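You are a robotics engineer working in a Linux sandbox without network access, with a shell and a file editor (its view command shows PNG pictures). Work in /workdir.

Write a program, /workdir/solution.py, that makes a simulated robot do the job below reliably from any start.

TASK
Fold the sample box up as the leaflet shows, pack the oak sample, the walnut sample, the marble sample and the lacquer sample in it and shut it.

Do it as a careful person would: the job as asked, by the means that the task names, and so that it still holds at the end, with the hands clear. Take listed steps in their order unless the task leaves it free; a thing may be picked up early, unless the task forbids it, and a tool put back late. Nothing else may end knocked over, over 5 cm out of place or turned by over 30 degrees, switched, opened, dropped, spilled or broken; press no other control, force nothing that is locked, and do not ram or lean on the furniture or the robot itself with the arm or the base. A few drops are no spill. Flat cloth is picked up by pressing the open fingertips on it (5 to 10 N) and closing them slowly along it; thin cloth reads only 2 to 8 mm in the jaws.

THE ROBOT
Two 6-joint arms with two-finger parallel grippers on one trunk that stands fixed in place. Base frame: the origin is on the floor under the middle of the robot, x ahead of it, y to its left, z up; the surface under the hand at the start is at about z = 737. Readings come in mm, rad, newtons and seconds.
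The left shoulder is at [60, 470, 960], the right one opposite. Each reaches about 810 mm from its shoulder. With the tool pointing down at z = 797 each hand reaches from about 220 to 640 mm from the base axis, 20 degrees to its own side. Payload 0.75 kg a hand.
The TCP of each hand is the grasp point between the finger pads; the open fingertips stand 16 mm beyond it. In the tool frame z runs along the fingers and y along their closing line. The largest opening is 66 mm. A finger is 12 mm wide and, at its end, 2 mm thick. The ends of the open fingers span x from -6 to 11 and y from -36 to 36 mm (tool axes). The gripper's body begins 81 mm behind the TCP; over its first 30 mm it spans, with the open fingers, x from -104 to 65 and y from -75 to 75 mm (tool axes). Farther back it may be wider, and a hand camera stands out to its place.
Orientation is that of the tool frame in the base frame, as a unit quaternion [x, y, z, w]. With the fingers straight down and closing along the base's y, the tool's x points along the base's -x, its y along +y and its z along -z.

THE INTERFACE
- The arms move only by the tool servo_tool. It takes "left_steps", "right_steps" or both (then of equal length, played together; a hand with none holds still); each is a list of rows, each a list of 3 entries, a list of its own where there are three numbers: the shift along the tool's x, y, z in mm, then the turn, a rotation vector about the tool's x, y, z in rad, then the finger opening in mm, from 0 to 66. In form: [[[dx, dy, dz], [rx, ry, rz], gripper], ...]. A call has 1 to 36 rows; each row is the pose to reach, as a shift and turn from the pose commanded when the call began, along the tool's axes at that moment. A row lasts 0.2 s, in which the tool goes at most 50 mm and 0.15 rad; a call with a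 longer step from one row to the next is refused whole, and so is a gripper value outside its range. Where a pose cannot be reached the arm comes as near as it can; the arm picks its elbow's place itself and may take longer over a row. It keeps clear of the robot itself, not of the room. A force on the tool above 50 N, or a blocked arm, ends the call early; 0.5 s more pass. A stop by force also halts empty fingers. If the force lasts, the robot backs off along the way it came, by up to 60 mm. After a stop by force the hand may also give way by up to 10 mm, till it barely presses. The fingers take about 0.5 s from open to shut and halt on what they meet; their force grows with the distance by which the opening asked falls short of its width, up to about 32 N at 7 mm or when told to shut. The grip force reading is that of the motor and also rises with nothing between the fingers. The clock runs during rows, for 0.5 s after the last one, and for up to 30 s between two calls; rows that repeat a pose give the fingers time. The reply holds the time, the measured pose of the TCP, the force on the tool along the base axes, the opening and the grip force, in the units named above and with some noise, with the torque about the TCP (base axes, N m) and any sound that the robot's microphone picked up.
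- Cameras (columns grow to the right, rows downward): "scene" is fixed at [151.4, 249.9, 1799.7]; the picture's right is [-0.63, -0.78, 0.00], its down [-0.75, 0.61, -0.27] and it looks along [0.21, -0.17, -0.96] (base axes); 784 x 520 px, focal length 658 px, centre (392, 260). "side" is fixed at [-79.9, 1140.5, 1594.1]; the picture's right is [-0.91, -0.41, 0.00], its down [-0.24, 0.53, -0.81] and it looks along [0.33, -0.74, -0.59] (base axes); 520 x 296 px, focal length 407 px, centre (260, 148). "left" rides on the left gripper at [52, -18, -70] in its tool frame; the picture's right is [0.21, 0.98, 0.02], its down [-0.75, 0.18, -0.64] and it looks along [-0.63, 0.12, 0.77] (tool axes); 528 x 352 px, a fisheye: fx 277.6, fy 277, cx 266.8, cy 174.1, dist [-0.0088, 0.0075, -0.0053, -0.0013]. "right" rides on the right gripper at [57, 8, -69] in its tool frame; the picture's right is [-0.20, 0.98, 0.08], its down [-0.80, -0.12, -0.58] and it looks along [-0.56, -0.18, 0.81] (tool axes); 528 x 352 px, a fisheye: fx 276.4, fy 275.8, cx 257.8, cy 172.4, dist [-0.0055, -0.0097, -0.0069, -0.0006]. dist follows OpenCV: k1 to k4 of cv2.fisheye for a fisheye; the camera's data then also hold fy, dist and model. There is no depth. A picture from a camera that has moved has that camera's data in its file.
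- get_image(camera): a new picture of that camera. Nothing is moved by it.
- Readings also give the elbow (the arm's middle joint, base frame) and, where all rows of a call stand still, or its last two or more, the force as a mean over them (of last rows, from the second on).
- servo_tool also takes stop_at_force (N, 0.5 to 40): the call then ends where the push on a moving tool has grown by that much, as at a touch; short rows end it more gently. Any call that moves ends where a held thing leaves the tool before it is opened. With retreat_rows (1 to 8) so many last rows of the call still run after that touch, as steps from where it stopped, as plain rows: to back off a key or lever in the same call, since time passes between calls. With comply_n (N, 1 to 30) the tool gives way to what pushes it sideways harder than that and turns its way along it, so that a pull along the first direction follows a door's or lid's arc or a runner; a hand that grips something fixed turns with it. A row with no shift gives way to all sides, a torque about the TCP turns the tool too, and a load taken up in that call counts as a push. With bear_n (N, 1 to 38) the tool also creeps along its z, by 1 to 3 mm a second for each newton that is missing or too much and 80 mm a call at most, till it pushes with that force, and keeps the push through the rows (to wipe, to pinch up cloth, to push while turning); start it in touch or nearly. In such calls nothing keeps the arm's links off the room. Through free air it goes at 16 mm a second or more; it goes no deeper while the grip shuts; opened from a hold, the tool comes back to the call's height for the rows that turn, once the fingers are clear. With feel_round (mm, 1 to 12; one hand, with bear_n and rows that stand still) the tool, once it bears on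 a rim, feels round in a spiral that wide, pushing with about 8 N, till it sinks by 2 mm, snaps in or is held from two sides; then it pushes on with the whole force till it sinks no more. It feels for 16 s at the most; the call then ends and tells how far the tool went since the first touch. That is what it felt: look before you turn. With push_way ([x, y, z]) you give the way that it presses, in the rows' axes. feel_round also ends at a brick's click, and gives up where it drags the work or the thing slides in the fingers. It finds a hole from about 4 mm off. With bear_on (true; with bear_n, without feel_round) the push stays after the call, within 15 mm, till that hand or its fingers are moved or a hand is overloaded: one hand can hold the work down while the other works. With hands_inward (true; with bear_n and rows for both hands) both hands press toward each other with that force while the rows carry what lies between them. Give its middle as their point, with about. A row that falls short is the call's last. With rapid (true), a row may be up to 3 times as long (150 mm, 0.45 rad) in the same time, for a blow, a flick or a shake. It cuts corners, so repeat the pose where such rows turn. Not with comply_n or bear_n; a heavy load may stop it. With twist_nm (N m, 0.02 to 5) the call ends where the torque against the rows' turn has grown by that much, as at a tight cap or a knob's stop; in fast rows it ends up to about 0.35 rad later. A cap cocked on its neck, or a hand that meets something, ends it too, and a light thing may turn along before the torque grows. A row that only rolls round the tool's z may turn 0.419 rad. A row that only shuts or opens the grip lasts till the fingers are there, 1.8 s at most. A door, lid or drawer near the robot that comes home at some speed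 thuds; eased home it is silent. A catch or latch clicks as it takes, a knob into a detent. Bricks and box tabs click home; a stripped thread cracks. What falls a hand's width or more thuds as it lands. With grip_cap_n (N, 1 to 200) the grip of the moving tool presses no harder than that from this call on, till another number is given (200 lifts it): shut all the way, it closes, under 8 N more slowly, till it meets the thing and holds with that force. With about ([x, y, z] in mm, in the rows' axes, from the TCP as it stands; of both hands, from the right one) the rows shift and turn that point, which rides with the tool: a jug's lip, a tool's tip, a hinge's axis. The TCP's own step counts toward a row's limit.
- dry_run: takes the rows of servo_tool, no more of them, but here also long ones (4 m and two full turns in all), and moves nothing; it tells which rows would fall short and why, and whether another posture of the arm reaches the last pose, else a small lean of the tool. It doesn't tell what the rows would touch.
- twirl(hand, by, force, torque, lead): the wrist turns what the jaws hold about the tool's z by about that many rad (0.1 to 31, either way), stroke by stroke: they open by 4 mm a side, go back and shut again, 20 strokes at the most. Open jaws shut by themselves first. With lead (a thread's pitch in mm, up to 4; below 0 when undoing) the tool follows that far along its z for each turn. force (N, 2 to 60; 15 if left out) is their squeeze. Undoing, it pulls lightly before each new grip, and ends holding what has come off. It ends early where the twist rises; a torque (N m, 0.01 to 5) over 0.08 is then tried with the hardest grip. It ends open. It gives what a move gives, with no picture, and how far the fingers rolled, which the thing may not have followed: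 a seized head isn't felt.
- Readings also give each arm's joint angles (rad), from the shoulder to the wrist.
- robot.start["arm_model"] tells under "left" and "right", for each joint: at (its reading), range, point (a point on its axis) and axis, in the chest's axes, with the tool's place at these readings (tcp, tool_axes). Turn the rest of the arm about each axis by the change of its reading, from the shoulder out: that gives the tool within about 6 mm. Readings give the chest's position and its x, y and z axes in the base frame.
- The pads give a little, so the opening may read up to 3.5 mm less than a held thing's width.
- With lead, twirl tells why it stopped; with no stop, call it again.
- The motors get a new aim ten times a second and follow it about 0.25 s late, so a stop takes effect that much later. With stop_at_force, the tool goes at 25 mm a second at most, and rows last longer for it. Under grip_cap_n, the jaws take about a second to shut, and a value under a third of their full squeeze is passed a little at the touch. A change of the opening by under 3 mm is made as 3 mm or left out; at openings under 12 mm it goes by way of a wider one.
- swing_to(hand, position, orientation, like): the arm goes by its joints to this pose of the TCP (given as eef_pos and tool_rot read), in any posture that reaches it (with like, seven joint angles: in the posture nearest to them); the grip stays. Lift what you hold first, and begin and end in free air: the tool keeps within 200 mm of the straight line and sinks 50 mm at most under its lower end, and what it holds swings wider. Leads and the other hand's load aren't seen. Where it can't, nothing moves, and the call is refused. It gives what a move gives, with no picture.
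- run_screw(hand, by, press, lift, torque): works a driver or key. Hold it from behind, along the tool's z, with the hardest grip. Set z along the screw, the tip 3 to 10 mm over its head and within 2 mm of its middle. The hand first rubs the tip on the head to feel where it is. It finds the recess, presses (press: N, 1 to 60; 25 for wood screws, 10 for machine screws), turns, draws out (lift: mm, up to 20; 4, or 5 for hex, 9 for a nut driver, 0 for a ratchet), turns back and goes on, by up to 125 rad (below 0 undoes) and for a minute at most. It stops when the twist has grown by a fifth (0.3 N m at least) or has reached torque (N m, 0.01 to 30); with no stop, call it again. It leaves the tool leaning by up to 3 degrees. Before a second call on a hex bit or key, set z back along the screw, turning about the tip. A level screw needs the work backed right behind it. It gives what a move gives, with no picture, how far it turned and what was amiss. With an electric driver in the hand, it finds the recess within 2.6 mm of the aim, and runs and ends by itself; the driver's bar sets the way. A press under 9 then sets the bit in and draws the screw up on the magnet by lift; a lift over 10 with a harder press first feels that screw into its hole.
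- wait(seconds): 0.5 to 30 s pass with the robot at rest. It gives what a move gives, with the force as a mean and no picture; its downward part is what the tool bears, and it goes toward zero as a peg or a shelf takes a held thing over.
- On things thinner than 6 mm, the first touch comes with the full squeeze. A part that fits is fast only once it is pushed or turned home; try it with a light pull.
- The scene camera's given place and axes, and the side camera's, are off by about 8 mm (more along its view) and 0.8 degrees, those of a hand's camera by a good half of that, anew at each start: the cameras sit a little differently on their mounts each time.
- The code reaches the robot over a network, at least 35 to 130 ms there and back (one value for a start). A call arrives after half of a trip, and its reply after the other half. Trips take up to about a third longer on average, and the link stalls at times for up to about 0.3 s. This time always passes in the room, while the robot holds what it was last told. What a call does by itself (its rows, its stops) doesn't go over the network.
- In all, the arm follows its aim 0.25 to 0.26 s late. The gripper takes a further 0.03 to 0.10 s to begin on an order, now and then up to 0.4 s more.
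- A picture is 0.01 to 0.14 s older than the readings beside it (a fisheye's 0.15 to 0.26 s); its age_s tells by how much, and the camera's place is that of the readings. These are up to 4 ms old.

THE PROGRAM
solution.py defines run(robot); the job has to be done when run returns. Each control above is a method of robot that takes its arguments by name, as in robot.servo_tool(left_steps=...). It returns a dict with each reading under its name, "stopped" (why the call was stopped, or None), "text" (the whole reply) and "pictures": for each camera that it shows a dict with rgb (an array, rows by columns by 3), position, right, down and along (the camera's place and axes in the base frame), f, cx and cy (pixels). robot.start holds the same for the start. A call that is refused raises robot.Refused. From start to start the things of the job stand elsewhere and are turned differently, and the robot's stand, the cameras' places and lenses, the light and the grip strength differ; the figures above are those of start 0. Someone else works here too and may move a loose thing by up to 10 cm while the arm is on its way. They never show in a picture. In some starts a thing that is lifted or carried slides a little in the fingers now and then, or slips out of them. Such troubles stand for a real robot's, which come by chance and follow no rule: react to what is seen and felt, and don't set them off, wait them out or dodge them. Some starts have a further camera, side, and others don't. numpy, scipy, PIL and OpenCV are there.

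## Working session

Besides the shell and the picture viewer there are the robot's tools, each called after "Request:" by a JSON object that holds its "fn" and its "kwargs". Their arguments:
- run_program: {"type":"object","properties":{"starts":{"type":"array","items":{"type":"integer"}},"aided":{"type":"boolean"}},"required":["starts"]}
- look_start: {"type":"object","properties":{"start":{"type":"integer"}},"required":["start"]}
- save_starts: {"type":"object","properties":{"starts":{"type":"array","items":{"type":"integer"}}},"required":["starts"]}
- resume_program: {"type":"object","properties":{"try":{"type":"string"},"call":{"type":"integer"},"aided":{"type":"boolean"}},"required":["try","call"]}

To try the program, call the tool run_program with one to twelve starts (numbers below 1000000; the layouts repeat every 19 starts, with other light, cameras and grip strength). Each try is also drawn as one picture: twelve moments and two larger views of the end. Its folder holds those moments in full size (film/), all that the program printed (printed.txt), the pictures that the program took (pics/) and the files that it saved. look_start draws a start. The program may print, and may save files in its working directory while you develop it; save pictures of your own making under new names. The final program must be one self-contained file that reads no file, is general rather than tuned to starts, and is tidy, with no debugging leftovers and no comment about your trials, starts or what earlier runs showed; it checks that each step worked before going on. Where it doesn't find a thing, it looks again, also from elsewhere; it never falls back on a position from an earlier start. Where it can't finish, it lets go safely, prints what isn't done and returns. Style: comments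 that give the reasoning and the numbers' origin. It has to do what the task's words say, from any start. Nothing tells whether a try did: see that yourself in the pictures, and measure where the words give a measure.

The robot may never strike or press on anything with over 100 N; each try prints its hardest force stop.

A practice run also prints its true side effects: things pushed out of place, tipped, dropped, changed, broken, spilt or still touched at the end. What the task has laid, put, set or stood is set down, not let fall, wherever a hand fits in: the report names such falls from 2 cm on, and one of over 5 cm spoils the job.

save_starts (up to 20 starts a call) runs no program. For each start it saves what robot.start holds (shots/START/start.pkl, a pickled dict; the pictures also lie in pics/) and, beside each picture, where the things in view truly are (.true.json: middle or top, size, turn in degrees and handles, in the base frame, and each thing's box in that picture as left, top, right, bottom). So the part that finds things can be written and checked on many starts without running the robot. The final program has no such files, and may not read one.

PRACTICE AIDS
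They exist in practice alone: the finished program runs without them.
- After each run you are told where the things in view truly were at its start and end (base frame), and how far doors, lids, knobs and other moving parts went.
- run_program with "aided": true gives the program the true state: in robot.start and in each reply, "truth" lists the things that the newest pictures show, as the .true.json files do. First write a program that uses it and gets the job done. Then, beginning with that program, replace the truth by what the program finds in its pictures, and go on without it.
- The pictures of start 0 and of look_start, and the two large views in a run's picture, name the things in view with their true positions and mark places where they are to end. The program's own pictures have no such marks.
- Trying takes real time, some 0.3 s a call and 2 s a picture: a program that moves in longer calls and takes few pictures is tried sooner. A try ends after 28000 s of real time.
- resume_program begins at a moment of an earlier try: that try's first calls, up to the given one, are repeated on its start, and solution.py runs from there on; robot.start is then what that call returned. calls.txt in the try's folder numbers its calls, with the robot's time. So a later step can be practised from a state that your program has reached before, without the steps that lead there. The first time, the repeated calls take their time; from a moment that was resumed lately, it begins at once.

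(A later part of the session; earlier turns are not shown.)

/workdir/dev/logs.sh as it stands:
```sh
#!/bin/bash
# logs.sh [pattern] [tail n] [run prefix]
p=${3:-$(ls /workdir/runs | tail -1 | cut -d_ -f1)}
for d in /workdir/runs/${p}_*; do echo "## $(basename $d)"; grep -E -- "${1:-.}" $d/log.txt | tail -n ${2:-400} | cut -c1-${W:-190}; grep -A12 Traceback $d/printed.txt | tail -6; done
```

Request:
{"fn": "run_program", "kwargs": {"starts": [4,14], "aided": true}}

```text
start 4: the program ran to its end; ended at 1063 s after 425 calls; force stops 1, the hardest at 50 N; side effects: none; picture: runs/058_start4/film.png
truly, at the start (base frame, mm): sample box middle [411.0, 119.0, 733.0], turned 6.0 degrees; oak sample middle [558.0, -128.0, 740.0], turned 19.0 degrees; sample box inside top [411.0, 120.0, 734.0], turned 6.0 degrees; walnut sample middle [422.0, -217.0, 740.0], turned -43.0 degrees; marble sample middle [517.0, -280.0, 740.0], turned -156.0 degrees; lacquer sample middle [331.0, -157.0, 740.0], turned 121.0 degrees; sample box left front ear middle [309.0, -6.0, 733.0], turned to -0.0 degrees (shut 90.0, open 0.0); sample box left side middle [296.0, 105.0, 733.0], turned to 0.0 degrees (shut 90.0, open 0.0); sample box front wall middle [424.0, 8.0, 733.0], turned to -0.0 degrees (shut 90.0, open 0.0); sample box wall top middle [427.0, -19.0, 733.0], turned to -0.0 degrees (shut 90.0, open 0.0); sample box inner wall middle [430.0, -45.0, 733.0], turned to 0.0 degrees (shut 90.0, open 0.0); sample box left back ear middle [284.0, 215.0, 733.0], turned to 0.0 degrees (shut 90.0, open 0.0); sample box back wall middle [399.0, 229.0, 733.0], turned to -0.0 degrees (shut 90.0, open 0.0); sample box right front ear middle [539.0, 20.0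, 733.0], turned to -0.0 degrees (shut 90.0, open 0.0); sample box right side middle [526.0, 132.0, 733.0], turned to 0.0 degrees (shut 90.0, open 0.0); sample box left lid wing middle [281.0, 325.0, 733.0], turned to 0.0 degrees (shut 90.0, open 0.0)
truly, at the end (base frame, mm): sample box middle [397.0, -38.0, 733.0], turned -3.0 degrees; oak sample middle [571.0, -210.0, 740.0], turned -63.0 degrees; sample box inside top [397.0, -36.0, 734.0], turned -3.0 degrees; walnut sample middle [289.0, -289.0, 740.0], turned -51.0 degrees; marble sample middle [517.0, -280.0, 740.0], turned -156.0 degrees; lacquer sample middle [318.0, -391.0, 740.0], turned 107.0 degrees; sample box lid flap middle [413.0, 279.0, 733.0], turned to -0.0 degrees (shut 90.0, open 0.0); sample box inner wall middle [392.0, -140.0, 797.0], turned to 40.2 degrees (shut 90.0, open 0.0); sample box wall top middle [391.0, -153.0, 775.0], turned to 31.5 degrees (shut 90.0, open 0.0); sample box left lid wing middle [303.0, 187.0, 733.0], turned to 0.0 degrees (shut 90.0, open 0.0); sample box left front ear middle [326.0, -120.0, 761.0], turned to 85.2 degrees (shut 90.0, open 0.0); sample box front wall middle [392.0, -139.0, 752.0], turned to 53.6 degrees (shut 90.0, open 0.0); sample box lid middle [408.0, 178.0, 733.0], turned to 0.0 degrees (shut 90.0, open 0.0); sample box right front ear middle [459.0, -126.0, 761.0], turned to 87.5 degrees (shut 90.0, open 0.0); sample box right lid wing middle [514.0, 176.0, 733.0], turned to 0.0 degrees (shut 90.0, open 0.0); sample box left back ear middle [333.0, 47.0, 760.0], turned to 92.7 degrees (shut 90.0, open 0.0)
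truly, parts that move: sample box left front ear turns from 90 (shut) to 0 (open) degrees: -0 at the start, -3.8 to 142.8 on the way, 85.2 at the end; sample box left side turns from 90 (shut) to 0 (open) degrees: 0 at the start, 0 to 136.3 on the way, 81.4 at the end; sample box front wall turns from 90 (shut) to 0 (open) degrees: -0 at the start, -0.1 to 95.2 on the way, 53.6 at the end; sample box wall top turns from 90 (shut) to 0 (open) degrees: -0 at the start, -0 to 56.1 on the way, 31.5 at the end; sample box inner wall turns from 90 (shut) to 0 (open) degrees: 0 at the start, 0 to 82.1 on the way, 40.2 at the end; sample box left back ear turns from 90 (shut) to 0 (open) degrees: 0 at the start, -3.8 to 156.4 on the way, 92.7 at the end; sample box back wall turns from 90 (shut) to 0 (open) degrees: -0 at the start, -0 to 1.1 on the way, -0 at the end; sample box right front ear turns from 90 (shut) to 0 (open) degrees: -0 at the start, -1.4 to 146.7 on the way, 87.5 at the end
Could not fold and lock the front wall: the right arm was stopped: stopped in row 10 (right hand): the force on the tool passed its limit at 50 N (the readings are from after the stop); the commanded pose is now the measured one.

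start 14: the program ran to its end; ended at 1144 s after 471 calls; force stops 1, the hardest at 51 N; side effects: none; picture: runs/058_start14/film.png
truly, at the start (base frame, mm): sample box middle [399.0, 244.0, 738.0], turned 7.0 degrees; oak sample middle [419.0, -22.0, 746.0], turned 65.0 degrees; sample box inside top [399.0, 246.0, 740.0], turned 7.0 degrees; walnut sample middle [294.0, -173.0, 746.0], turned -64.0 degrees; marble sample middle [284.0, -68.0, 746.0], turned 9.0 degrees; lacquer sample middle [429.0, -147.0, 746.0], turned 75.0 degrees; sample box front wall middle [413.0, 134.0, 738.0], turned to -0.0 degrees (shut 90.0, open 0.0); sample box wall top middle [417.0, 107.0, 738.0], turned to -0.0 degrees (shut 90.0, open 0.0); sample box left front ear middle [299.0, 118.0, 738.0], turned to -0.0 degrees (shut 90.0, open 0.0); sample box inner wall middle [420.0, 80.0, 738.0], turned to 0.0 degrees (shut 90.0, open 0.0); sample box left side middle [285.0, 229.0, 738.0], turned to 0.0 degrees (shut 90.0, open 0.0); sample box right front ear middle [528.0, 147.0, 738.0], turned to -0.0 degrees (shut 90.0, open 0.0); sample box right side middle [514.0, 259.0, 738.0], turned to 0.0 degrees (shut 90.0, open 0.0); sample box back wall middle [385.0, 354.0, 738.0], turned to -0.0 degrees (shut 90.0, open 0.0); sample box left back ear middle [271.0, 339.0, 738.0], turned to 0.0 degrees (shut 90.0, open 0.0); sample box right back ear middle [500.0, 368.0, 738.0], turned to 0.0 degrees (shut 90.0, open 0.0)
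truly, at the end (base frame, mm): sample box middle [394.0, -26.0, 738.0], turned -1.0 degrees; oak sample middle [600.0, -298.0, 746.0], turned 109.0 degrees; sample box inside top [394.0, -24.0, 740.0], turned -1.0 degrees; walnut sample middle [267.0, -282.0, 746.0], turned -48.0 degrees; marble sample middle [570.0, -218.0, 746.0], turned -63.0 degrees; lacquer sample middle [497.0, -280.0, 746.0], turned 112.0 degrees; sample box lid flap middle [397.0, 292.0, 738.0], turned to -0.0 degrees (shut 90.0, open 0.0); sample box left lid wing middle [291.0, 195.0, 738.0], turned to 0.0 degrees (shut 90.0, open 0.0); sample box inner wall middle [393.0, -146.0, 804.0], turned to 36.9 degrees (shut 90.0, open 0.0); sample box wall top middle [393.0, -145.0, 778.0], turned to 4.5 degrees (shut 90.0, open 0.0); sample box lid middle [396.0, 191.0, 738.0], turned to 0.0 degrees (shut 90.0, open 0.0); sample box left front ear middle [325.0, -106.0, 768.0], turned to 93.3 degrees (shut 90.0, open 0.0); sample box front wall middle [393.0, -128.0, 757.0], turned to 50.2 degrees (shut 90.0, open 0.0); sample box right lid wing middle [502.0, 193.0, 738.0], turned to 0.0 degrees (shut 90.0, open 0.0); sample box right front ear middle [461.0, -110.0, 768.0], turned to 88.1 degrees (shut 90.0, open 0.0); sample box left back ear middle [325.0, 58.0, 767.0], turned to 91.2 degrees (shut 90.0, open 0.0)
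truly, parts that move: sample box front wall turns from 90 (shut) to 0 (open) degrees: -0 at the start, -0.1 to 92.4 on the way, 50.2 at the end; sample box wall top turns from 90 (shut) to 0 (open) degrees: -0 at the start, -0 to 12.6 on the way, 4.5 at the end; sample box left front ear turns from 90 (shut) to 0 (open) degrees: -0 at the start, -8.4 to 157.3 on the way, 93.3 at the end; sample box inner wall turns from 90 (shut) to 0 (open) degrees: 0 at the start, 0 to 74.6 on the way, 36.9 at the end; sample box left side turns from 90 (shut) to 0 (open) degrees: 0 at the start, 0 to 134.7 on the way, 78.1 at the end; sample box right front ear turns from 90 (shut) to 0 (open) degrees: -0 at the start, -0.1 to 148 on the way, 88.1 at the end; sample box right side turns from 90 (shut) to 0 (open) degrees: 0 at the start, 0 to 134.2 on the way, 78 at the end; sample box back wall turns from 90 (shut) to 0 (open) degrees: -0 at the start, -0 to 2.3 on the way, -0 at the end
Could not fold and lock the front wall: the right arm was stopped: stopped in row 13 (right hand): the force on the tool passed its limit at 51 N (the readings are from after the stop); the commanded pose is now the measured one.
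```

```bash
cd /workdir && cat > dev/l.sh <<'EOF'
#!/bin/bash
# l.sh from_step [pattern] [run]: compact log
/workdir/dev/logs.sh . 2000 $3 | awk -v s="===== $1 " '/^## /{print; p=0} index($0,s){p=1} p' | grep -v -E "  sample|gripped lag|put lag|plan push|plan carry|goal" | grep -E "^## |${2:-.}" | sed -E 's/ +/ /g; s/push [-0-9,]+ //; s/\. /,/; s/\.\]/]/; s/66\.0/66/'
EOF
chmod +x dev/l.sh; dev/l.sh 1
```

```text
## 058_start14
#38 ===== 1 calibrate the hands t=77
#57 respot failed lacquer []
#57 SETBACK the lacquer sample has moved
#64 look 325 328 [401,243] 7 err 1.6,-1.5,-0.9,-0.1 
#67 respot failed lacquer []
#128 pushed [ 17,336] to [404. 67.] 0 lag 1,8,0 w66 err 16.9,165.9,-0.9,5.9 
#133 look 308 309 [403,68] 1 err -0.0,-1.2,-0.8,-0.3 
#148 survey 2639 2656 err 1.3,0.2,0.7,-0.0
#148 ===== 2 fold the left side t=291
#148 plan lift the left side left (0, 0, -1) 13 13
#154 edge lag -3,1,0 w61.0 err -0.7,0.2,0.7,-0.0 
#155 shut lag -1,0,1 w57.0 err -0.7,0.2,0.7,-0.0 LS=2
#156 tipped lag -1,0,2 w52.0 err -0.7,0.2,0.7,-0.0 LS=52
#157 held lag -0,-0,2 w52.0 err -0.7,0.2,0.7,-0.0 LS=53
#163 look 266 268 [409,68] 1 err 1.1,0.4,0.5,-0.5 LS=27
#163 held fold the left side (25, 0, -8, 1) 19 ((-40, 2), 0, 50, -1, 66) 9 19 False
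#171 look 210 215 [409,68] 1 err 1.0,0.3,0.3,-0.7 LS=27
#177 over lag -1,1,-1 w60.8 err 1.0,0.3,0.3,-0.7 LS=134 LFE=-8
#184 look 199 211 [410,68] 1 err 1.7,-0.1,0.3,0.2 LS=80
#184 ===== 3 fold the right side t=403
#186 plan lift the right side left (60, 10, 1) 6 6
#193 edge lag 1,0,1 w61.0 err 6.7,-0.2,0.3,-0.8 LS=80
#194 shut lag -0,2,-0 w57.5 err 7.7,-0.2,0.3,-0.8 RS=3 LS=80
#195 tipped lag -2,3,-3 w41.0 err 10.7,-0.3,0.3,-0.8 RS=16 LS=80
#196 held lag -2,2,-3 w40.8 err 10.7,-0.3,0.3,-0.8 RS=16 LS=80
#202 look 257 264 [398,68] 2 err 1.4,-0.7,0.1,-0.0 RS=16 LS=80
#202 SETBACK the right side stands at 16 degrees
#207 look 251 268 [398,69] 2 err 1.1,-0.5,0.2,-0.3 RS=16 LS=80
#207 plan lift the right side left (60, 0, 1) 9 9
#211 edge lag 1,-1,0 w60.5 err 3.1,-0.6,0.2,-0.3 RS=16 LS=80
#212 shut lag 0,0,1 w56.5 err 5.1,-0.6,0.2,-0.3 RS=18 LS=80
#213 tipped lag 1,2,-1 w42.8 err 14.1,-0.9,0.2,-0.3 RS=59 LS=80
#214 held lag 1,2,-1 w42.8 err 14.1,-0.9,0.2,-0.3 RS=59 LS=80
#220 look 251 262 [381,70] 2 err 1.4,0.1,0.1,0.2 RS=31 LS=80
#220 held fold the right side (25, 20, -8, 1) 42 ((-40, 2), 0, 40, 1, 66) 33 31 False
#229 look 179 193 [382,70] 2 err 2.2,0.1,0.2,0.2 RS=32 LS=80
#235 over lag 1,2,-1 w61.0 err 4.1,-3.0,0.2,-1.8 RS=134 LS=80
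#242 look 175 186 [379,73] 4 err 1.0,-0.2,0.1,-0.2 RS=80 LS=80
#242 ===== 4 fold the right back ear t=560
#250 pushed [-122,174] to [400. 71.] -2 lag -1,-0,0 w66 err -11.2,-3.4,0.1,6.8 RS=80 LS=80
#255 look 258 276 [392,77] -3 err 1.5,-0.2,0.2,0.0 RS=80 LS=80
#261 pushed [ -88,-151] to [406. 77.] 1 lag -0,-0,0 w66 err -12.5,-1.0,0.2,-4.0 RS=80 LS=80 LFE=3
#266 look 212 277 [406,78] 2 err 0.2,1.4,0.1,-0.4 RS=79 LS=79
#266 held fold the right back ear (0, 1) 48 ((-40, 2), 0, 40, 1, 66) 33 38 False
#274 look 273 290 [408,77] 1 err 2.1,-0.9,-0.2,-0.7 RS=79 LS=79
#281 over lag 1,1,0 w8.2 err 1.1,-0.9,-0.2,-0.7 RS=79 LS=80 RBE=158
#288 look 296 313 [408,79] 1 err 1.4,0.5,-0.2,-0.6 RS=79 LS=80 RBE=95
#288 ===== 5 fold the left back ear t=671
#288 held fold the left back ear (0, 1) 48 ((-40, 2), 0, 40, 1, 66) 33 25 True
#296 over lag -1,-3,2 w9.2 err 1.4,0.5,-0.2,-0.6 RS=79 LS=75 RBE=94 LBE=154
#298 !! servo_tool stopped in row 1 (left hand): the held thing left the tool; the commanded pose is now the measured one
#305 look 272 285 [407,81] 0 err 1.8,-0.7,-0.0,-0.1 RS=79 LS=78 RBE=94 LBE=92
#305 ===== 6 fold the right front ear t=721
#311 pushed [ 32,336] to [388. -37.] -9 lag 1,3,0 w65.8 err 19.6,116.3,-0.0,7.9 RS=79 RBE=94 LBE=91
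#316 look 344 351 [388,-38] -8 err 1.7,0.4,-0.3,0.2 RS=79 LS=78 RBE=94 LBE=91
#320 pushed [127,265] to [387. -33.] -3 lag 0,-1,1 w65.5 err 7.0,-1.9,-0.3,-3.8 RS=79 RBE=94 LBE=91
#325 look 315 324 [382,-35] -4 err 1.9,0.3,-0.3,-0.2 RS=79 LS=78 RBE=94 LBE=91
#333 pushed [ -86,-179] to [392. -37.] -1 lag 1,3,4 w66 err 1.9,0.3,-0.3,-0.2 RS=79 LS=78 RBE=94 LBE=91
#338 look 281 295 [381,-33] -4 err 0.6,1.9,-0.1,-0.4 RS=79 LS=78 RBE=94 LBE=91
#343 pushed [ -86,-179] to [391. -35.] -1 lag -4,-0,-1 w66 err -6.3,0.4,-0.1,-2.4 RS=79 LS=78 RBE=94 LBE=91
#348 look 216 296 [387,-32] -2 err 0.3,2.0,-0.1,-0.3 RS=79 LS=78 RBE=94 LBE=91
#348 held fold the right front ear (0, -1) 48 ((110, 2), 0, 15, 1, 66) 17 27 False
#356 look 193 274 [390,-32] -2 err 3.2,2.0,0.2,-0.3 RS=79 LS=78 RBE=94 LBE=91
#366 over lag -1,2,0 w8.0 err 3.2,2.0,0.2,-0.3 tilt1 RS=78 LS=78 RFE=148 RBE=94 LBE=91
#373 look 177 255 [390,-34] -2 err 3.5,0.4,0.1,0.0 RS=75 LS=78 RFE=88 RBE=94 LBE=91
#373 ===== 7 fold the left front ear t=878
#373 held fold the left front ear (8, -1) 29 ((110, 2), 0, 15, 1, 66) 17 27 True
#380 over lag 0,1,1 w9.8 err 3.5,0.4,0.1,0.0 LS=75 LFE=139 RBE=94 LBE=91
#382 !! servo_tool stopped in row 10 (right hand): the held thing left the tool; the commanded pose is now the measured one
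#389 look 191 273 [390,-34] -2 err 3.4,1.6,0.1,-0.1 RS=75 LS=80 RFE=88 LFE=67 RBE=94 LBE=91
#389 SETBACK the left front ear stands at 67 degrees
#396 look 193 274 [391,-33] -2 err 3.6,2.5,0.3,-0.2 RS=75 LS=80 RFE=88 LFE=67 RBE=94 LBE=91
#396 held fold the left front ear (0, -1) 48 ((110, 2), 0, 15, -1, 66) 17 27 False
#407 look 225 321 [391,-34] -2 err 4.4,0.9,0.3,-0.3 RS=75 LS=80 RFE=88 LFE=67 RBE=94 LBE=91
#411 over lag 1,0,-1 w8.5 err 2.3,1.8,0.3,-0.3 LS=79 LFE=157 RBE=94 LBE=91
#418 look 202 278 [392,-34] -2 err 3.3,1.7,0.4,0.5 RS=75 LS=76 RFE=88 LFE=93 RBE=94 LBE=91
#418 ===== 8 fold and lock the front wall t=1008
#420 plan lift the inner wall right (0, 0, -1) 29 29
#424 edge lag -2,-16,-1 w66 err 3.3,1.7,0.4,-0.5 RS=75 LS=76 RFE=88 LFE=93 RBE=94 LBE=91
#425 shut lag -1,2,1 w54.2 err 3.3,1.7,0.4,-0.5 RS=75 LS=76 RFE=88 LFE=93 RBE=94 LBE=91
#426 tipped lag -2,2,-3 w42.5 err 3.3,1.7,0.4,-0.5 RS=75 LS=76 RFE=88 LFE=93 RBE=94 LBE=91
#427 held lag -2,2,-3 w42.5 err 3.3,1.7,0.4,-0.5 RS=75 LS=76 RFE=88 LFE=93 RBE=94 LBE=91
#433 look 201 266 [393,-31] -2 err 3.1,1.5,0.7,-0.5 RS=75 LS=76 RFE=88 LFE=93 RBE=94 LBE=91
#433 SETBACK the inner wall stands at 0 degrees
#438 look 221 269 [393,-30] -1 err 2.9,1.8,0.9,-0.5 RS=75 LS=76 RFE=88 LFE=93 RBE=94 LBE=91
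#438 plan lift the inner wall right (0, 0, -1) 26 26
#443 edge lag -1,-3,-0 w66 err 2.9,0.8,0.9,-0.5 RS=75 LS=76 RFE=88 LFE=93 RBE=94 LBE=91
#444 shut lag 0,-2,0 w59.2 err 2.9,0.8,0.9,-0.5 RS=75 LS=76 RFE=88 LFE=93 RBE=94 LBE=91
#445 tipped lag -2,-3,1 w53.8 err 2.9,0.8,0.9,-0.5 WT=13 IW=44 RS=75 LS=76 RFE=88 LFE=93 RBE=94 LBE=91
#446 held lag -2,-2,1 w53.5 err 2.9,0.8,0.9,-0.5 WT=10 IW=48 RS=75 LS=76 RFE=88 LFE=93 RBE=94 LBE=91
#452 look 205 265 [394,-25] -1 err 2.3,2.2,1.2,0.1 WT=0(3) IW=27(23) RS=75 LS=76 RFE=88 LFE=93 RBE=94 LBE=91
#452 held fold the front wall (0, -1) 36 ((110, 2), 0, 15, 1, 66) 17 27 False
#461 look 223 296 [395,-25] -1 err 3.1,2.1,1.2,-0.2 IW=23 RS=75 LS=76 RFE=88 LFE=93 RBE=94 LBE=91
#464 up lag 0,-1,0 w61.5 err 3.1,1.1,1.2,-0.2 tilt2 FW=88 WT=11 IW=39 BW=2 LS=76 RFE=89 LFE=93 RBE=94 LBE=91
#465 !! servo_tool stopped in row 13 (right hand): the force on the tool passed its limit at 51 N (the readings are from after the stop); the commanded pose is now the measured on
#465 SETBACK the right arm was stopped: stopped in row 13 (right hand): the force on the tool passed its limit at 51 N (the readings are from after the stop); the commanded pose is now the m
## 058_start4
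#39 ===== 1 calibrate the hands t=84
#97 pushed [ 51,336] to [406. 68.] 1 lag 2,0,0 w66 err 9.0,51.9,2.5,5.8 
#102 look 343 343 [407,67] 1 err 0.3,0.8,2.5,0.3 
#117 survey 2640 2720 err -0.9,0.5,2.8,0.4
#117 ===== 2 fold the left side t=232
#117 plan lift the left side left (0, 0, -1) 14 14
#121 edge lag 1,-2,1 w61.0 err -7.9,0.7,2.8,-0.6 
#122 shut lag -0,-0,0 w57.5 err -8.9,0.7,2.8,-0.6 LS=3
#123 tipped lag 1,-2,2 w52.5 err -8.8,1.7,2.8,-0.6 LS=54
#124 held lag 1,-2,2 w52.5 err -8.8,1.7,2.8,-0.6 LS=54
#130 look 286 288 [416,68] 2 err -1.2,1.0,3.1,-0.1 LS=28
#130 held fold the left side (25, -20, -8, -1) 23 ((-40, 2), -30, 28, 1, 66) 28 23 False
#141 look 206 206 [416,67] 2 err -1.2,0.4,3.0,-0.0 LS=28
#149 over lag -6,-2,5 w62.2 err -9.1,4.7,3.0,2.0 LS=109
#156 look 205 209 [425,64] 0 err -0.9,1.3,2.6,-0.1 LS=65
#156 SETBACK the left side stands at 65 degrees
#163 look 288 292 [422,65] 0 err -1.4,0.4,2.7,0.5 LS=64
#163 held fold the left side (25, -20, -8, -1) 26 ((-40, 2), 0, 40, 1, 66) 35 24 False
#172 look 221 229 [422,66] 0 err -0.8,0.9,2.7,0.3 LS=64
#181 over lag 0,-3,8 w61.5 err -4.8,2.9,2.7,1.3 LS=136 LFE=-2 LBE=-2
#188 look 227 235 [427,65] -1 err -0.5,1.5,2.7,0.2 LS=81
#188 ===== 3 fold the right side t=429
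#190 plan lift the right side left (60, 20, 1) 3 3
#197 edge lag 1,2,0 w60.8 err 3.5,1.6,2.7,0.2 LS=81
#198 shut lag -1,2,0 w57.5 err 4.5,1.6,2.7,-0.8 RS=2 LS=81
#199 tipped lag -3,5,-3 w41.8 err 7.5,-0.4,2.7,-0.8 RS=17 LS=81
#200 held lag -3,4,-3 w41.8 err 8.5,0.6,2.7,-0.8 RS=17 LS=81
#206 look 285 293 [411,62] 0 err -0.9,0.9,2.8,0.0 RS=17 LS=81
#206 held fold the right side (45, 30, -8, 1) 30 ((-40, 2), 0, 15, 1, 66) 29 30 False
#215 look 207 213 [412,64] 0 err -1.0,0.7,2.7,0.0 RS=17 LS=81
#221 over lag -1,2,1 w60.8 err 1.0,-0.3,2.7,-1.0 RS=135 LS=81
#228 look 178 186 [410,65] 1 err -0.6,1.1,2.5,0.1 RS=80 LS=81
#228 ===== 4 fold the right back ear t=542
#228 held fold the right back ear (0, 1) 48 ((-40, 2), 0, 40, 1, 66) 32 38 False
#240 look 351 358 [410,64] 1 err -0.7,0.3,2.1,-0.3 RS=80 LS=81
#250 over lag 1,0,1 w8.2 err -1.7,0.3,2.1,-0.3 RS=79 LS=81 RBE=159
#257 look 343 352 [411,65] 1 err -1.3,1.5,2.1,-0.3 RS=79 LS=81 RBE=95
#257 ===== 5 fold the left back ear t=611
#257 held fold the left back ear (0, 1) 48 ((-40, 2), 0, 40, 1, 66) 32 24 True
#263 over lag -0,-0,1 w8.5 err -0.3,0.5,2.1,0.7 RS=78 LS=82 RBE=95 LBE=156
#270 look 318 321 [410,66] 1 err -1.8,0.6,2.4,0.6 RS=79 LS=78 RBE=95 LBE=94
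#270 ===== 6 fold the right front ear t=658
#277 pushed [ 56,336] to [395. -21.] 7 lag 0,-0,0 w65.5 err 13.2,87.5,2.4,-4.4 RS=78 RBE=94 LBE=93
#282 look 329 357 [396,-22] 5 err -0.7,0.3,2.3,0.3 RS=79 LS=78 RBE=94 LBE=93
#287 pushed [109,282] to [395. -34.] 1 lag -1,-0,0 w65.2 err 3.6,13.9,2.3,3.3 RS=78 RBE=94 LBE=93
#292 look 342 359 [393,-36] 3 err -1.1,0.3,2.3,0.5 RS=79 LS=78 RBE=94 LBE=93
#292 held fold the right front ear (0, -1) 42 ((110, 2), 0, 15, 1, 66) 18 28 False
#300 look 216 252 [394,-36] 3 err 0.1,0.4,2.1,0.6 RS=78 LS=78 RBE=94 LBE=93
#306 over lag 0,1,-1 w9.5 err -0.9,1.4,2.1,-0.4 RS=80 LS=78 RFE=147 RBE=94 LBE=93
#313 look 231 264 [395,-36] 3 err 0.1,0.5,1.9,-0.3 RS=77 LS=78 RFE=87 RBE=94 LBE=93
#313 ===== 7 fold the left front ear t=772
#313 held fold the left front ear (8, -1) 34 ((110, 2), 0, 15, 1, 66) 18 28 True
#318 over lag 0,-1,-0 w9.0 err 0.1,0.5,1.9,-0.3 RS=77 LS=79 LFE=143 RBE=94 LBE=93
#325 look 232 268 [395,-37] 3 err 0.2,0.3,1.9,-0.2 RS=77 LS=76 RFE=87 LFE=85 RBE=94 LBE=93
#325 ===== 8 fold and lock the front wall t=819
#327 plan lift the inner wall right (0, 0, 1) 27 27
#332 edge lag 1,-14,-0 w66 err 1.1,-1.8,1.9,-0.2 RS=77 LS=76 RFE=88 LFE=85 RBE=94 LBE=93
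#333 shut lag 0,1,1 w53.8 err 0.1,-1.7,1.9,-0.2 RS=77 LS=76 RFE=87 LFE=85 RBE=94 LBE=93
#334 tipped lag 0,2,-2 w43.0 err 0.1,-0.7,1.9,-0.2 RS=77 LS=76 RFE=87 LFE=85 RBE=94 LBE=93
#335 held lag 0,2,-2 w43.0 err 0.1,-0.7,1.9,-0.2 RS=77 LS=76 RFE=87 LFE=85 RBE=94 LBE=93
#341 look 264 323 [394,-33] 2 err -0.7,-0.4,1.9,0.3 RS=77 LS=76 RFE=87 LFE=85 RBE=94 LBE=93
#341 SETBACK the inner wall stands at 0 degrees
#346 look 274 327 [395,-33] 2 err -0.4,-0.2,2.0,0.4 RS=77 LS=76 RFE=87 LFE=85 RBE=94 LBE=93
#346 plan lift the inner wall right (0, 0, 1) 25 25
#351 edge lag 1,-2,0 w66 err -0.4,-1.2,2.0,0.4 RS=77 LS=76 RFE=87 LFE=85 RBE=94 LBE=93
#352 shut lag 0,-2,1 w59.5 err -0.4,-1.2,2.0,0.4 RS=77 LS=76 RFE=87 LFE=85 RBE=94 LBE=93
#353 tipped lag 1,-1,2 w54.5 err -1.5,-3.1,2.0,0.4 WT=19 IW=37 RS=77 LS=76 RFE=87 LFE=85 RBE=94 LBE=93
#354 held lag 1,-1,2 w54.0 err -1.5,-3.1,2.0,0.4 WT=16 IW=41 RS=77 LS=76 RFE=87 LFE=85 RBE=94 LBE=93
#360 look 270 326 [395,-30] 2 err -0.1,0.5,2.0,0.0 WT=0(5) IW=24(19) RS=77 LS=76 RFE=87 LFE=85 RBE=94 LBE=93
#360 held fold the front wall (0, -1) 36 ((110, 2), 0, 15, 1, 66) 19 29 False
#370 look 225 278 [396,-30] 2 err 0.2,0.8,1.9,0.2 IW=19 RS=77 LS=76 RFE=87 LFE=85 RBE=94 LBE=93
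#376 up lag 1,-2,-1 w61.5 err -1.8,-0.1,1.9,0.2 tilt1 FW=90 WT=14 IW=31 LS=76 RFE=92 LFE=92 RBE=94 LBE=93
#377 curl lag 4,4,22 w44.2 err -3.9,-1.0,1.9,-0.8 FW=95 WT=29 IW=54 LS=78 RFE=120 LFE=115 RBE=94 LBE=93
#381 pinch lag 7,19,35 w28.5 err -7.1,-5.9,1.9,0.2 FW=92 WT=18 IW=82 RS=85 LS=84 RFE=118 LFE=112 RBE=94 LBE=93
#382 rock 8 lag -0,1,5 w27.2 err -7.1,-5.9,1.9,0.2 FW=92 WT=24 IW=78 RS=86 LS=85 RFE=119 LFE=113 RBE=94 LBE=93
#383 rock 12 lag 2,3,10 w0.0 err -7.5,-17.9,1.9,-0.8 FW=91 WT=34 IW=67 RS=87 LS=84 RFE=110 LFE=101 RBE=94 LBE=93
#384 rock 16 lag 2,4,11 w0.0 err -7.5,-17.9,1.9,-0.8 FW=91 WT=37 IW=67 RS=87 LS=84 RFE=110 LFE=101 RBE=94 LBE=93
#385 rock 20 lag 2,4,12 w0.0 err -7.5,-17.9,1.9,-0.8 FW=91 WT=39 IW=64 RS=87 LS=84 RFE=110 LFE=101 RBE=94 LBE=93
#386 rock 24 lag 2,5,14 w0.0 err -7.5,-17.9,1.9,-0.8 FW=91 WT=40 IW=64 RS=87 LS=84 RFE=110 LFE=101 RBE=94 LBE=93
#387 rock 28 lag 3,6,15 w0.0 err -7.5,-17.9,1.9,-0.8 FW=91 WT=42 IW=61 RS=87 LS=84 RFE=109 LFE=101 RBE=94 LBE=93
#393 look 103 497 LOST [402,5] 4 err -1.1,-19.3,1.8,0.9 FW=54 WT=23 IW=46 RS=81 LS=82 RFE=88 LFE=85 RBE=94 LBE=93
#393 SETBACK the box does not lie as expected
#398 look 400 450 [401,24] 3 err -0.7,0.4,1.9,-0.1 FW=54 WT=24 IW=46 RS=81 LS=82 RFE=87 LFE=85 RBE=94 LBE=93
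#403 pushed [ 41,336] to [395. -35.] -3 lag 2,-1,1 w65.5 err 9.4,62.0,1.9,5.9 WT=23 IW=46 RS=80 RBE=94 LBE=93
#408 look 343 358 [394,-38] -3 err -0.9,0.3,2.1,0.2 FW=53 WT=23 IW=46 RS=80 LS=81 RFE=87 LFE=85 RBE=94 LBE=93
#408 held fold the front wall (0, -1) 31 ((110, 2), 0, 15, 1, 66) 18 28 False
#415 look 383 411 [395,-39] -3 err 0.1,-1.1,1.8,0.3 FW=53 WT=23 IW=46 RS=81 LS=81 RFE=87 LFE=85 RBE=94 LBE=93
#418 up lag 0,1,5 w61.8 err -0.9,-0.2,1.8,0.3 FW=60 WT=31 IW=46 LS=81 RFE=87 LFE=85 RBE=94 LBE=93
#419 !! servo_tool stopped in row 10 (right hand): the force on the tool passed its limit at 50 N (the readings are from after the stop); the commanded pose is now the measured on
#419 SETBACK the right arm was stopped: stopped in row 10 (right hand): the force on the tool passed its limit at 50 N (the readings are from after the stop); the commanded pose is now the m
```

```bash
cd /workdir && grep -n "^def " dev/plan.py | tr '\n' ' '; awk '/^def (front_up|roll|strip|chord)/{p=1} /^def /&&!/^def (front_up|roll|strip|chord)/{p=0} p' dev/plan.py; grep -l "click" runs/0[34]*/log.txt | head -3; grep -v "^ *$" runs/041_start4/log.txt | cut -c1-170 | tail -22
```

```text
2:def grip_R(az,lean=0,tilt=0,flip=1): 5:def finger(b,p,az,lean=0,tilt=0,flip=1,w=66,g=None,which=1): 9:def balls(a,q,w): 15:def sweep(b,h,wps): 29:def gap(A,B): 31:def best(b,h,make,options,other=None,cap=25,cost=lambda *o:0): 39:def now(b,h): a=b.A[h]; return balls(a,a.q,a.width) 41:def within(a,p,R): 45:def travel(b,h,wp,q,z=110,fix=0): 55:def hold(b,h,p,az=0,F=14,leans=(0,15,25,35,42,-15,-25,-35,-42),want=0,w=66,flips=(1,-1)): 61:def release(b,h,z=30): 63:def lift(b,h,c,az,L,leans=(0,),T=42,d=8): 81:def arc(b,h,c,az,L,over,along=(0,),rest=19,Fend=6,pause=0): 97:def post_R(ldir,lean,roll): return Rz(ldir)@Ry(lean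)@Rz(-ldir)@Rz(roll)@DOWN 98:def ear(b,h,sx,sy,sig,over=155,r=35): 109:def strip(f,t,s,n=1.5): 112:def front_up(b,h): 120:def roll(b,h,tilt=-15): 135:def front_lift(b,h,tilt=-20): 145:def drag(b,h,p,d,turn=0,want=0): 148:def pick(b,h,name): 153:def ear(b,h,sx,sy,sig,over=140,r=35,phi0=0): 168:def front_lift(b,h,tilt=-20): 179:def roll(b,h,S=37): 193:def rock(b,h): 198:def press_top(b,h): 207:def lidpt(t,s,n,bw=None): 211:def hold_top(b,h,F=12): 216:def lid_up(b,h): 228:def lid_shut(b,h): 236:def lid_in(b,h): 248:def lid_up(b,h): 257:def lid_in(b,h): def strip(f,t,s,n=1.5):
    "point s along the inner wall, n off it, for front wall angle f and top angle t: (outward, up)"
    e=lambda a:np.array(cs(a)); return np.array([0,1.5])+48.1*e(f)+6.9*e(f+np.interp(t,[0,28,108,180],[0,14,95,90]))+s*e(f+t)+n*e(f+t-90)
def front_up(b,h):
    a=b.A[h]; b.setbox()
    path=[(107,4)]+[strip(f,t,46.5)-[2+9*.2,9] for f,t in((0,12),(7,20),(15,28),(30,42),(45,50))]+[strip(f,t,36) for f,t in((60,50),(75,45),(85,40),(90,45))]
    mk=lambda lean,tilt,flip:[finger(b,[0,-86.5-r,z],-90,lean,tilt,flip) for r,z in path]
    o,q=best(b,h,mk,list(itertools.product((0,10,-10),(-12,-20),(1,-1))),now(b,OTHER[h]),cost=lambda l,t,f:abs(l)*.2-t*.1)
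    w=mk(*o); travel(b,h,w[0],q,fix=2); off=np.array([0,o[2]*33,0])
    for i in range(1,len(w),3): b.go(**{h:w[i:i+3]},free=False,step=6); b.state('to %.0f,%.0f'%(-86.5-path[i+2][0],path[i+2][1]),h,off)
    b.go(**{h:w[:4:-1]+[finger(b,[0,-160,80],-90,*o),finger(b,[0,-160,115],-90,*o)]},step=12); b.state('back',h,off)
def roll(b,h,tilt=-15):
    a=b.A[h]; b.setbox()
    path=[(75,70,50)]+[tuple(strip(f,t,32,n))+(50,) for f,t,n in((45,20,7),(58,35,7),(72,50,4),(85,70,3),(90,90,1.5))]
    for t in(105,120,135,150,165): r,z=strip(90,t,30); path.append((r,z,(2-r)/cs(tilt)[0]))
    P=lambda r,z,w,o,g=None,t=tilt:finger(b,[0,-86.5-r,z],-90,o[0],t,o[1],w,g,-1)
    mk=lambda *o:[P(*p,o) for p in path]
    o,q=best(b,h,mk,list(itertools.product((0,10,-10),(1,-1))),now(b,OTHER[h]),cost=lambda l,f:abs(l)*.2)
    w=mk(*o); travel(b,h,w[0],q,fix=1,z=125); off=lambda:np.array([0,-o[1]*a.width/2,0])
    for i,(x,p) in enumerate(zip(w[1:],path[1:])):
        if i>=5: x=P(*p,o,None,tilt*(9-i)/5)
        b.go(**{h:[x]},free=False,step=5,grip_cap_n=200); b.state('to %.0f,%.0f,%.0f'%(-86.5-p[0],p[1],p[2]),h,off())
        if i in(4,6): b.pic('left')
    b.go(**{h:[P(-8.4,22,10,o,0,0)]},free=False,step=5,hold=3); b.state('pinch',h,off())
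    b.go(**{h:[P(-8.4,22,10,o,40,0)]},free=False,step=5,hold=3); b.state('open',h,off())
    b.go(**{h:[P(-8.4,90,10,o,40,0)]}); b.state('up',h,off()); b.pic('left')
def roll(b,h,S=37):
    a=b.A[h]; b.setbox()
    def chord(t):
        r,z=strip(92,t,S)+[1,3]; d=np.array([1.5-r,z-16]); return r,z,np.hypot(*d),-np.degrees(np.arctan2(d[1],d[0]))
    path=[(80,62,62,-36)]+[tuple(strip(f,t,S,n))+(62,-36) for f,t,n in((45,20,3),(58,25,3),(75,30,3),(90,45,3),(92,70,3),(92,95,3))]+[chord(t) for t in(105,120,135,150,165,180)]
    P=lambda r,z,w,t,o,g=None:finger(b,[0,-86.5-r,z],-90,o[0],t,o[1],w,g,-1)
    mk=lambda *o:[P(*p,o) for p in path]
    o,q=best(b,h,mk,list(itertools.product((0,10,-10),(1,-1))),now(b,OTHER[h]),cost=lambda l,f:abs(l)*.6)
    w=mk(*o); travel(b,h,w[0],q,fix=1,z=125); off=lambda:np.array([0,-o[1]*a.width/2,0])
    for i,(x,p) in enumerate(zip(w[1:],path[1:])):
        if i==4: a.force=b.BR@[0,2,-6]
        if i==8: k=OTHER[h]; release(b,k,20); b.go(**{k:[b.W([0,100,75],b.BR.T@b.A[k].goal[1]),b.W([0,200,110],b.BR.T@b.A[k].goal[1])]})
        b.go(**{h:[x]},free=False,step=5,grip_cap_n=200); b.state('to %.0f,%.0f,%.0f,%.0f'%(-86.5-p[0],*p[1:]),h,off())
    b.go(**{h:[P(*p,o,0)]},free=False,step=5,hold=3); b.state('pinch',h,off())
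runs/041_start4/log.txt
moved #193 r[-8.0,-145.0,15.0] F[8,11,-4] w8 box -7,-60,2 y-3 t0 FW=91 IW=121 LFE=90 LS=88 RFE=90 RS=88 WT=58
rock 6 #194 r[-0.9,-86.3,13.8] F[-9,-11,14] w10 box 0,-2,2 y-3 t0 FW=91 IW=113 LFE=90 LS=88 RFE=90 RS=88 WT=67
rock 12 #195 r[-0.4,-87.7,13.4] F[-6,-9,12] w14 box 0,-1,2 y-3 t0 FW=91 IW=104 LFE=90 LS=88 RFE=90 RS=88 WT=77
!! 196 heard: click, click
rock 16 #196 r[-0.6,-88.6,14.0] F[-5,-10,12] w16 box 0,-1,2 y-3 t0 FW=91 IW=99 LFE=90 LS=89 RFE=90 RS=89 WT=81
rock 20 #197 r[-0.7,-89.2,15.0] F[-5,-9,13] w18 box 0,-1,3 y-3 t1 FW=91 IW=97 LFE=90 LS=89 RFE=90 RS=89 WT=83
rock 24 #198 r[-0.8,-90.1,16.9] F[-6,-8,13] w20 box 0,-1,4 y-3 t1 FW=91 IW=95 LFE=90 LS=89 RFE=90 RS=89 WT=86
rock 28 #199 r[-0.7,-90.4,19.8] F[-7,-10,15] w22 box 0,-1,5 y-3 t3 FW=91 IW=92 LFE=90 LS=89 RFE=90 RS=89 WT=88
open #203 r[-1.4,-85.6,13.5] F[8,10,-5] w30 box -1,-6,2 y-3 t0 FW=89 IW=92 LFE=90 LS=89 RFE=90 RS=89 WT=87
free #204 r[0.3,-85.3,83.1] F[-1,-1,-6] w30 box -1,-6,2 y-3 t0 FW=89 IW=92 LFE=90 LS=89 RFE=90 RS=89 WT=87
```

```bash
cd /workdir && for r in 036 037 038 039 040; do echo "## $r $(head -1 runs/${r}_start4/log.txt | cut -c1-30)"; grep -E "WT=|IW=" runs/${r}_start4/log.txt | sed -E 's/ (L|R)(FE|S|BE)=[-0-9]+//g; s/ box [^ ]+ y[-0-9]+//' | cut -c1-100 | tail -n 24; done | awk '/^## /{n++} n>=2' | head -70
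```

```text
## 037 plan right (0, -1) margin -16.
to -143,73,62,-36 #167 r[0.6,-142.2,74.6] F[-1,-3,-5] w62 t0 FW=44 IW=7 WT=18
to -122,85,62,-36 #168 r[1.0,-121.1,86.4] F[-1,-2,-7] w62 t0 FW=58 IW=7 WT=18
to -92,91,62,-36 #169 r[0.2,-91.5,92.8] F[-6,-7,3] w62 t0 FW=74 IW=8 WT=22
to -59,84,62,-36 #170 r[0.4,-59.1,85.0] F[-8,-9,3] w62 t0 FW=91 IW=11 WT=28
to -45,67,62,-36 #171 r[0.4,-45.5,67.3] F[-5,-10,8] w63 t0 FW=92 IW=34 WT=37
to -41,49,62,-36 #172 r[1.1,-42.7,52.1] F[-10,-17,15] w62 t0 FW=91 IW=65 WT=30
to -43,43,52,-31 #174 r[1.2,-43.8,42.8] F[-5,-9,9] w51 t0 FW=91 IW=77 WT=32
to -47,33,45,-23 #176 r[1.7,-46.7,34.1] F[-5,-11,10] w44 t0 FW=91 IW=91 WT=32
to -53,26,37,-16 #178 r[1.6,-52.6,26.6] F[-1,-4,5] w37 t0 FW=89 IW=103 WT=34
to -60,20,28,-8 #179 r[1.5,-58.6,22.1] F[-5,-9,8] w29 t0 FW=89 IW=109 WT=37
to -69,16,19,-1 #180 r[1.3,-65.5,18.2] F[-6,-10,8] w21 t0 FW=89 IW=115 WT=44
to -79,15,9,4 #181 r[1.4,-74.6,16.7] F[-7,-9,7] w11 t0 FW=90 IW=122 WT=54
pinch #182 r[1.3,-77.0,16.0] F[-5,-9,8] w8 t0 FW=91 IW=122 WT=57
press #184 r[-3.4,-78.7,3.0] F[-2,-3,7] w12 t0 FW=90 IW=120 WT=56
press #185 r[-3.2,-81.1,3.0] F[-1,-2,8] w8 t0 FW=91 IW=121 WT=58
press #186 r[-3.2,-79.3,2.9] F[-1,-3,9] w14 t0 FW=91 IW=121 WT=58
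open #188 r[-1.8,-67.2,2.9] F[-1,-2,1] w40 t0 FW=90 IW=120 WT=59
up #189 r[0.2,-62.3,87.5] F[9,11,-4] w40 t0 FW=52 IW=71 WT=33
## 038 plan left (-50, 28, -1) margin
## 039 plan left (35, -1) margin 48.0
hold #168 l[-2.5,56.4,3.4] F[-7,8,18] w39 t0 FW=42 IW=7 WT=18
to -143,73,62,-36 #171 r[0.9,-141.3,74.1] F[0,-1,-4] w62 t0 FW=45 IW=7 WT=18
to -122,85,62,-36 #172 r[1.6,-121.8,85.5] F[-1,-1,-6] w62 t0 FW=59 IW=7 WT=18
to -92,91,62,-36 #173 r[0.7,-91.9,91.8] F[-7,-7,4] w62 t0 FW=76 IW=8 WT=22
to -59,84,62,-36 #174 r[1.0,-59.8,83.9] F[-7,-9,5] w62 t0 FW=91 IW=12 WT=30
to -45,67,62,-36 #175 r[0.8,-47.1,65.8] F[-6,-12,8] w62 t0 FW=92 IW=37 WT=36
to -41,49,62,-36 #176 r[2.0,-44.5,52.8] F[-9,-19,16] w62 t0 FW=91 IW=67 WT=27
to -43,43,52,-31 #178 r[2.3,-45.1,45.0] F[-8,-15,14] w53 t0 FW=91 IW=80 WT=26
to -47,33,45,-23 #179 r[3.2,-46.6,38.9] F[-10,-16,16] w45 t0 FW=91 IW=92 WT=22
to -53,26,37,-16 #185 r[3.5,-50.9,28.8] F[-4,-9,10] w38 t0 FW=91 IW=102 WT=32
to -60,20,28,-8 #188 r[3.6,-58.7,22.3] F[-2,-6,11] w27 t0 FW=89 IW=114 WT=35
to -69,16,19,-1 #190 r[1.3,-66.0,17.0] F[-6,-9,8] w19 t0 FW=90 IW=122 WT=41
to -79,15,9,4 #191 r[-0.5,-74.6,14.8] F[-8,-10,7] w12 t1 BW=-1 FW=91 IW=124 WT=50
pinch #192 r[-0.6,-77.2,14.2] F[-5,-8,6] w8 t0 FW=91 IW=122 WT=57
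rock 6 #193 r[-1.2,-85.2,14.1] F[-8,-13,13] w10 t0 FW=90 IW=114 WT=66
rock 12 #194 r[-1.3,-86.6,14.9] F[-6,-12,12] w13 t0 FW=91 IW=104 WT=76
## 040 open #195 r[-2.8,-92.3,8.9] F[
open #195 r[-2.8,-92.3,8.9] F[1,2,5] w40 t0 FW=89 IW=106 WT=60
up #196 r[0.9,-83.5,77.5] F[6,8,-4] w41 t7 BW=-1 FW=83 IW=94 WT=36
above #199 r[0.6,-80.5,61.2] F[-6,-7,2] w66 t0 FW=49 IW=75 WT=38
press4 #200 r[0.3,-79.9,54.8] F[-2,-3,9] w66 t0 FW=48 IW=82 WT=38
press8 #201 r[0.4,-79.1,52.9] F[3,5,11] w66 t0 FW=48 IW=84 WT=38
press16 #202 r[0.2,-79.4,51.8] F[2,2,16] w66 t0 FW=49 IW=85 WT=39
press24 #203 r[0.0,-79.5,51.7] F[-2,-2,21] w66 t0 FW=49 IW=86 WT=38
press32 #204 r[0.1,-79.6,51.6] F[6,8,27] w66 t0 FW=49 IW=87 WT=37
free #205 r[1.1,-80.0,111.9] F[-0,-1,-6] w66 t0 FW=49 IW=72 WT=37
```

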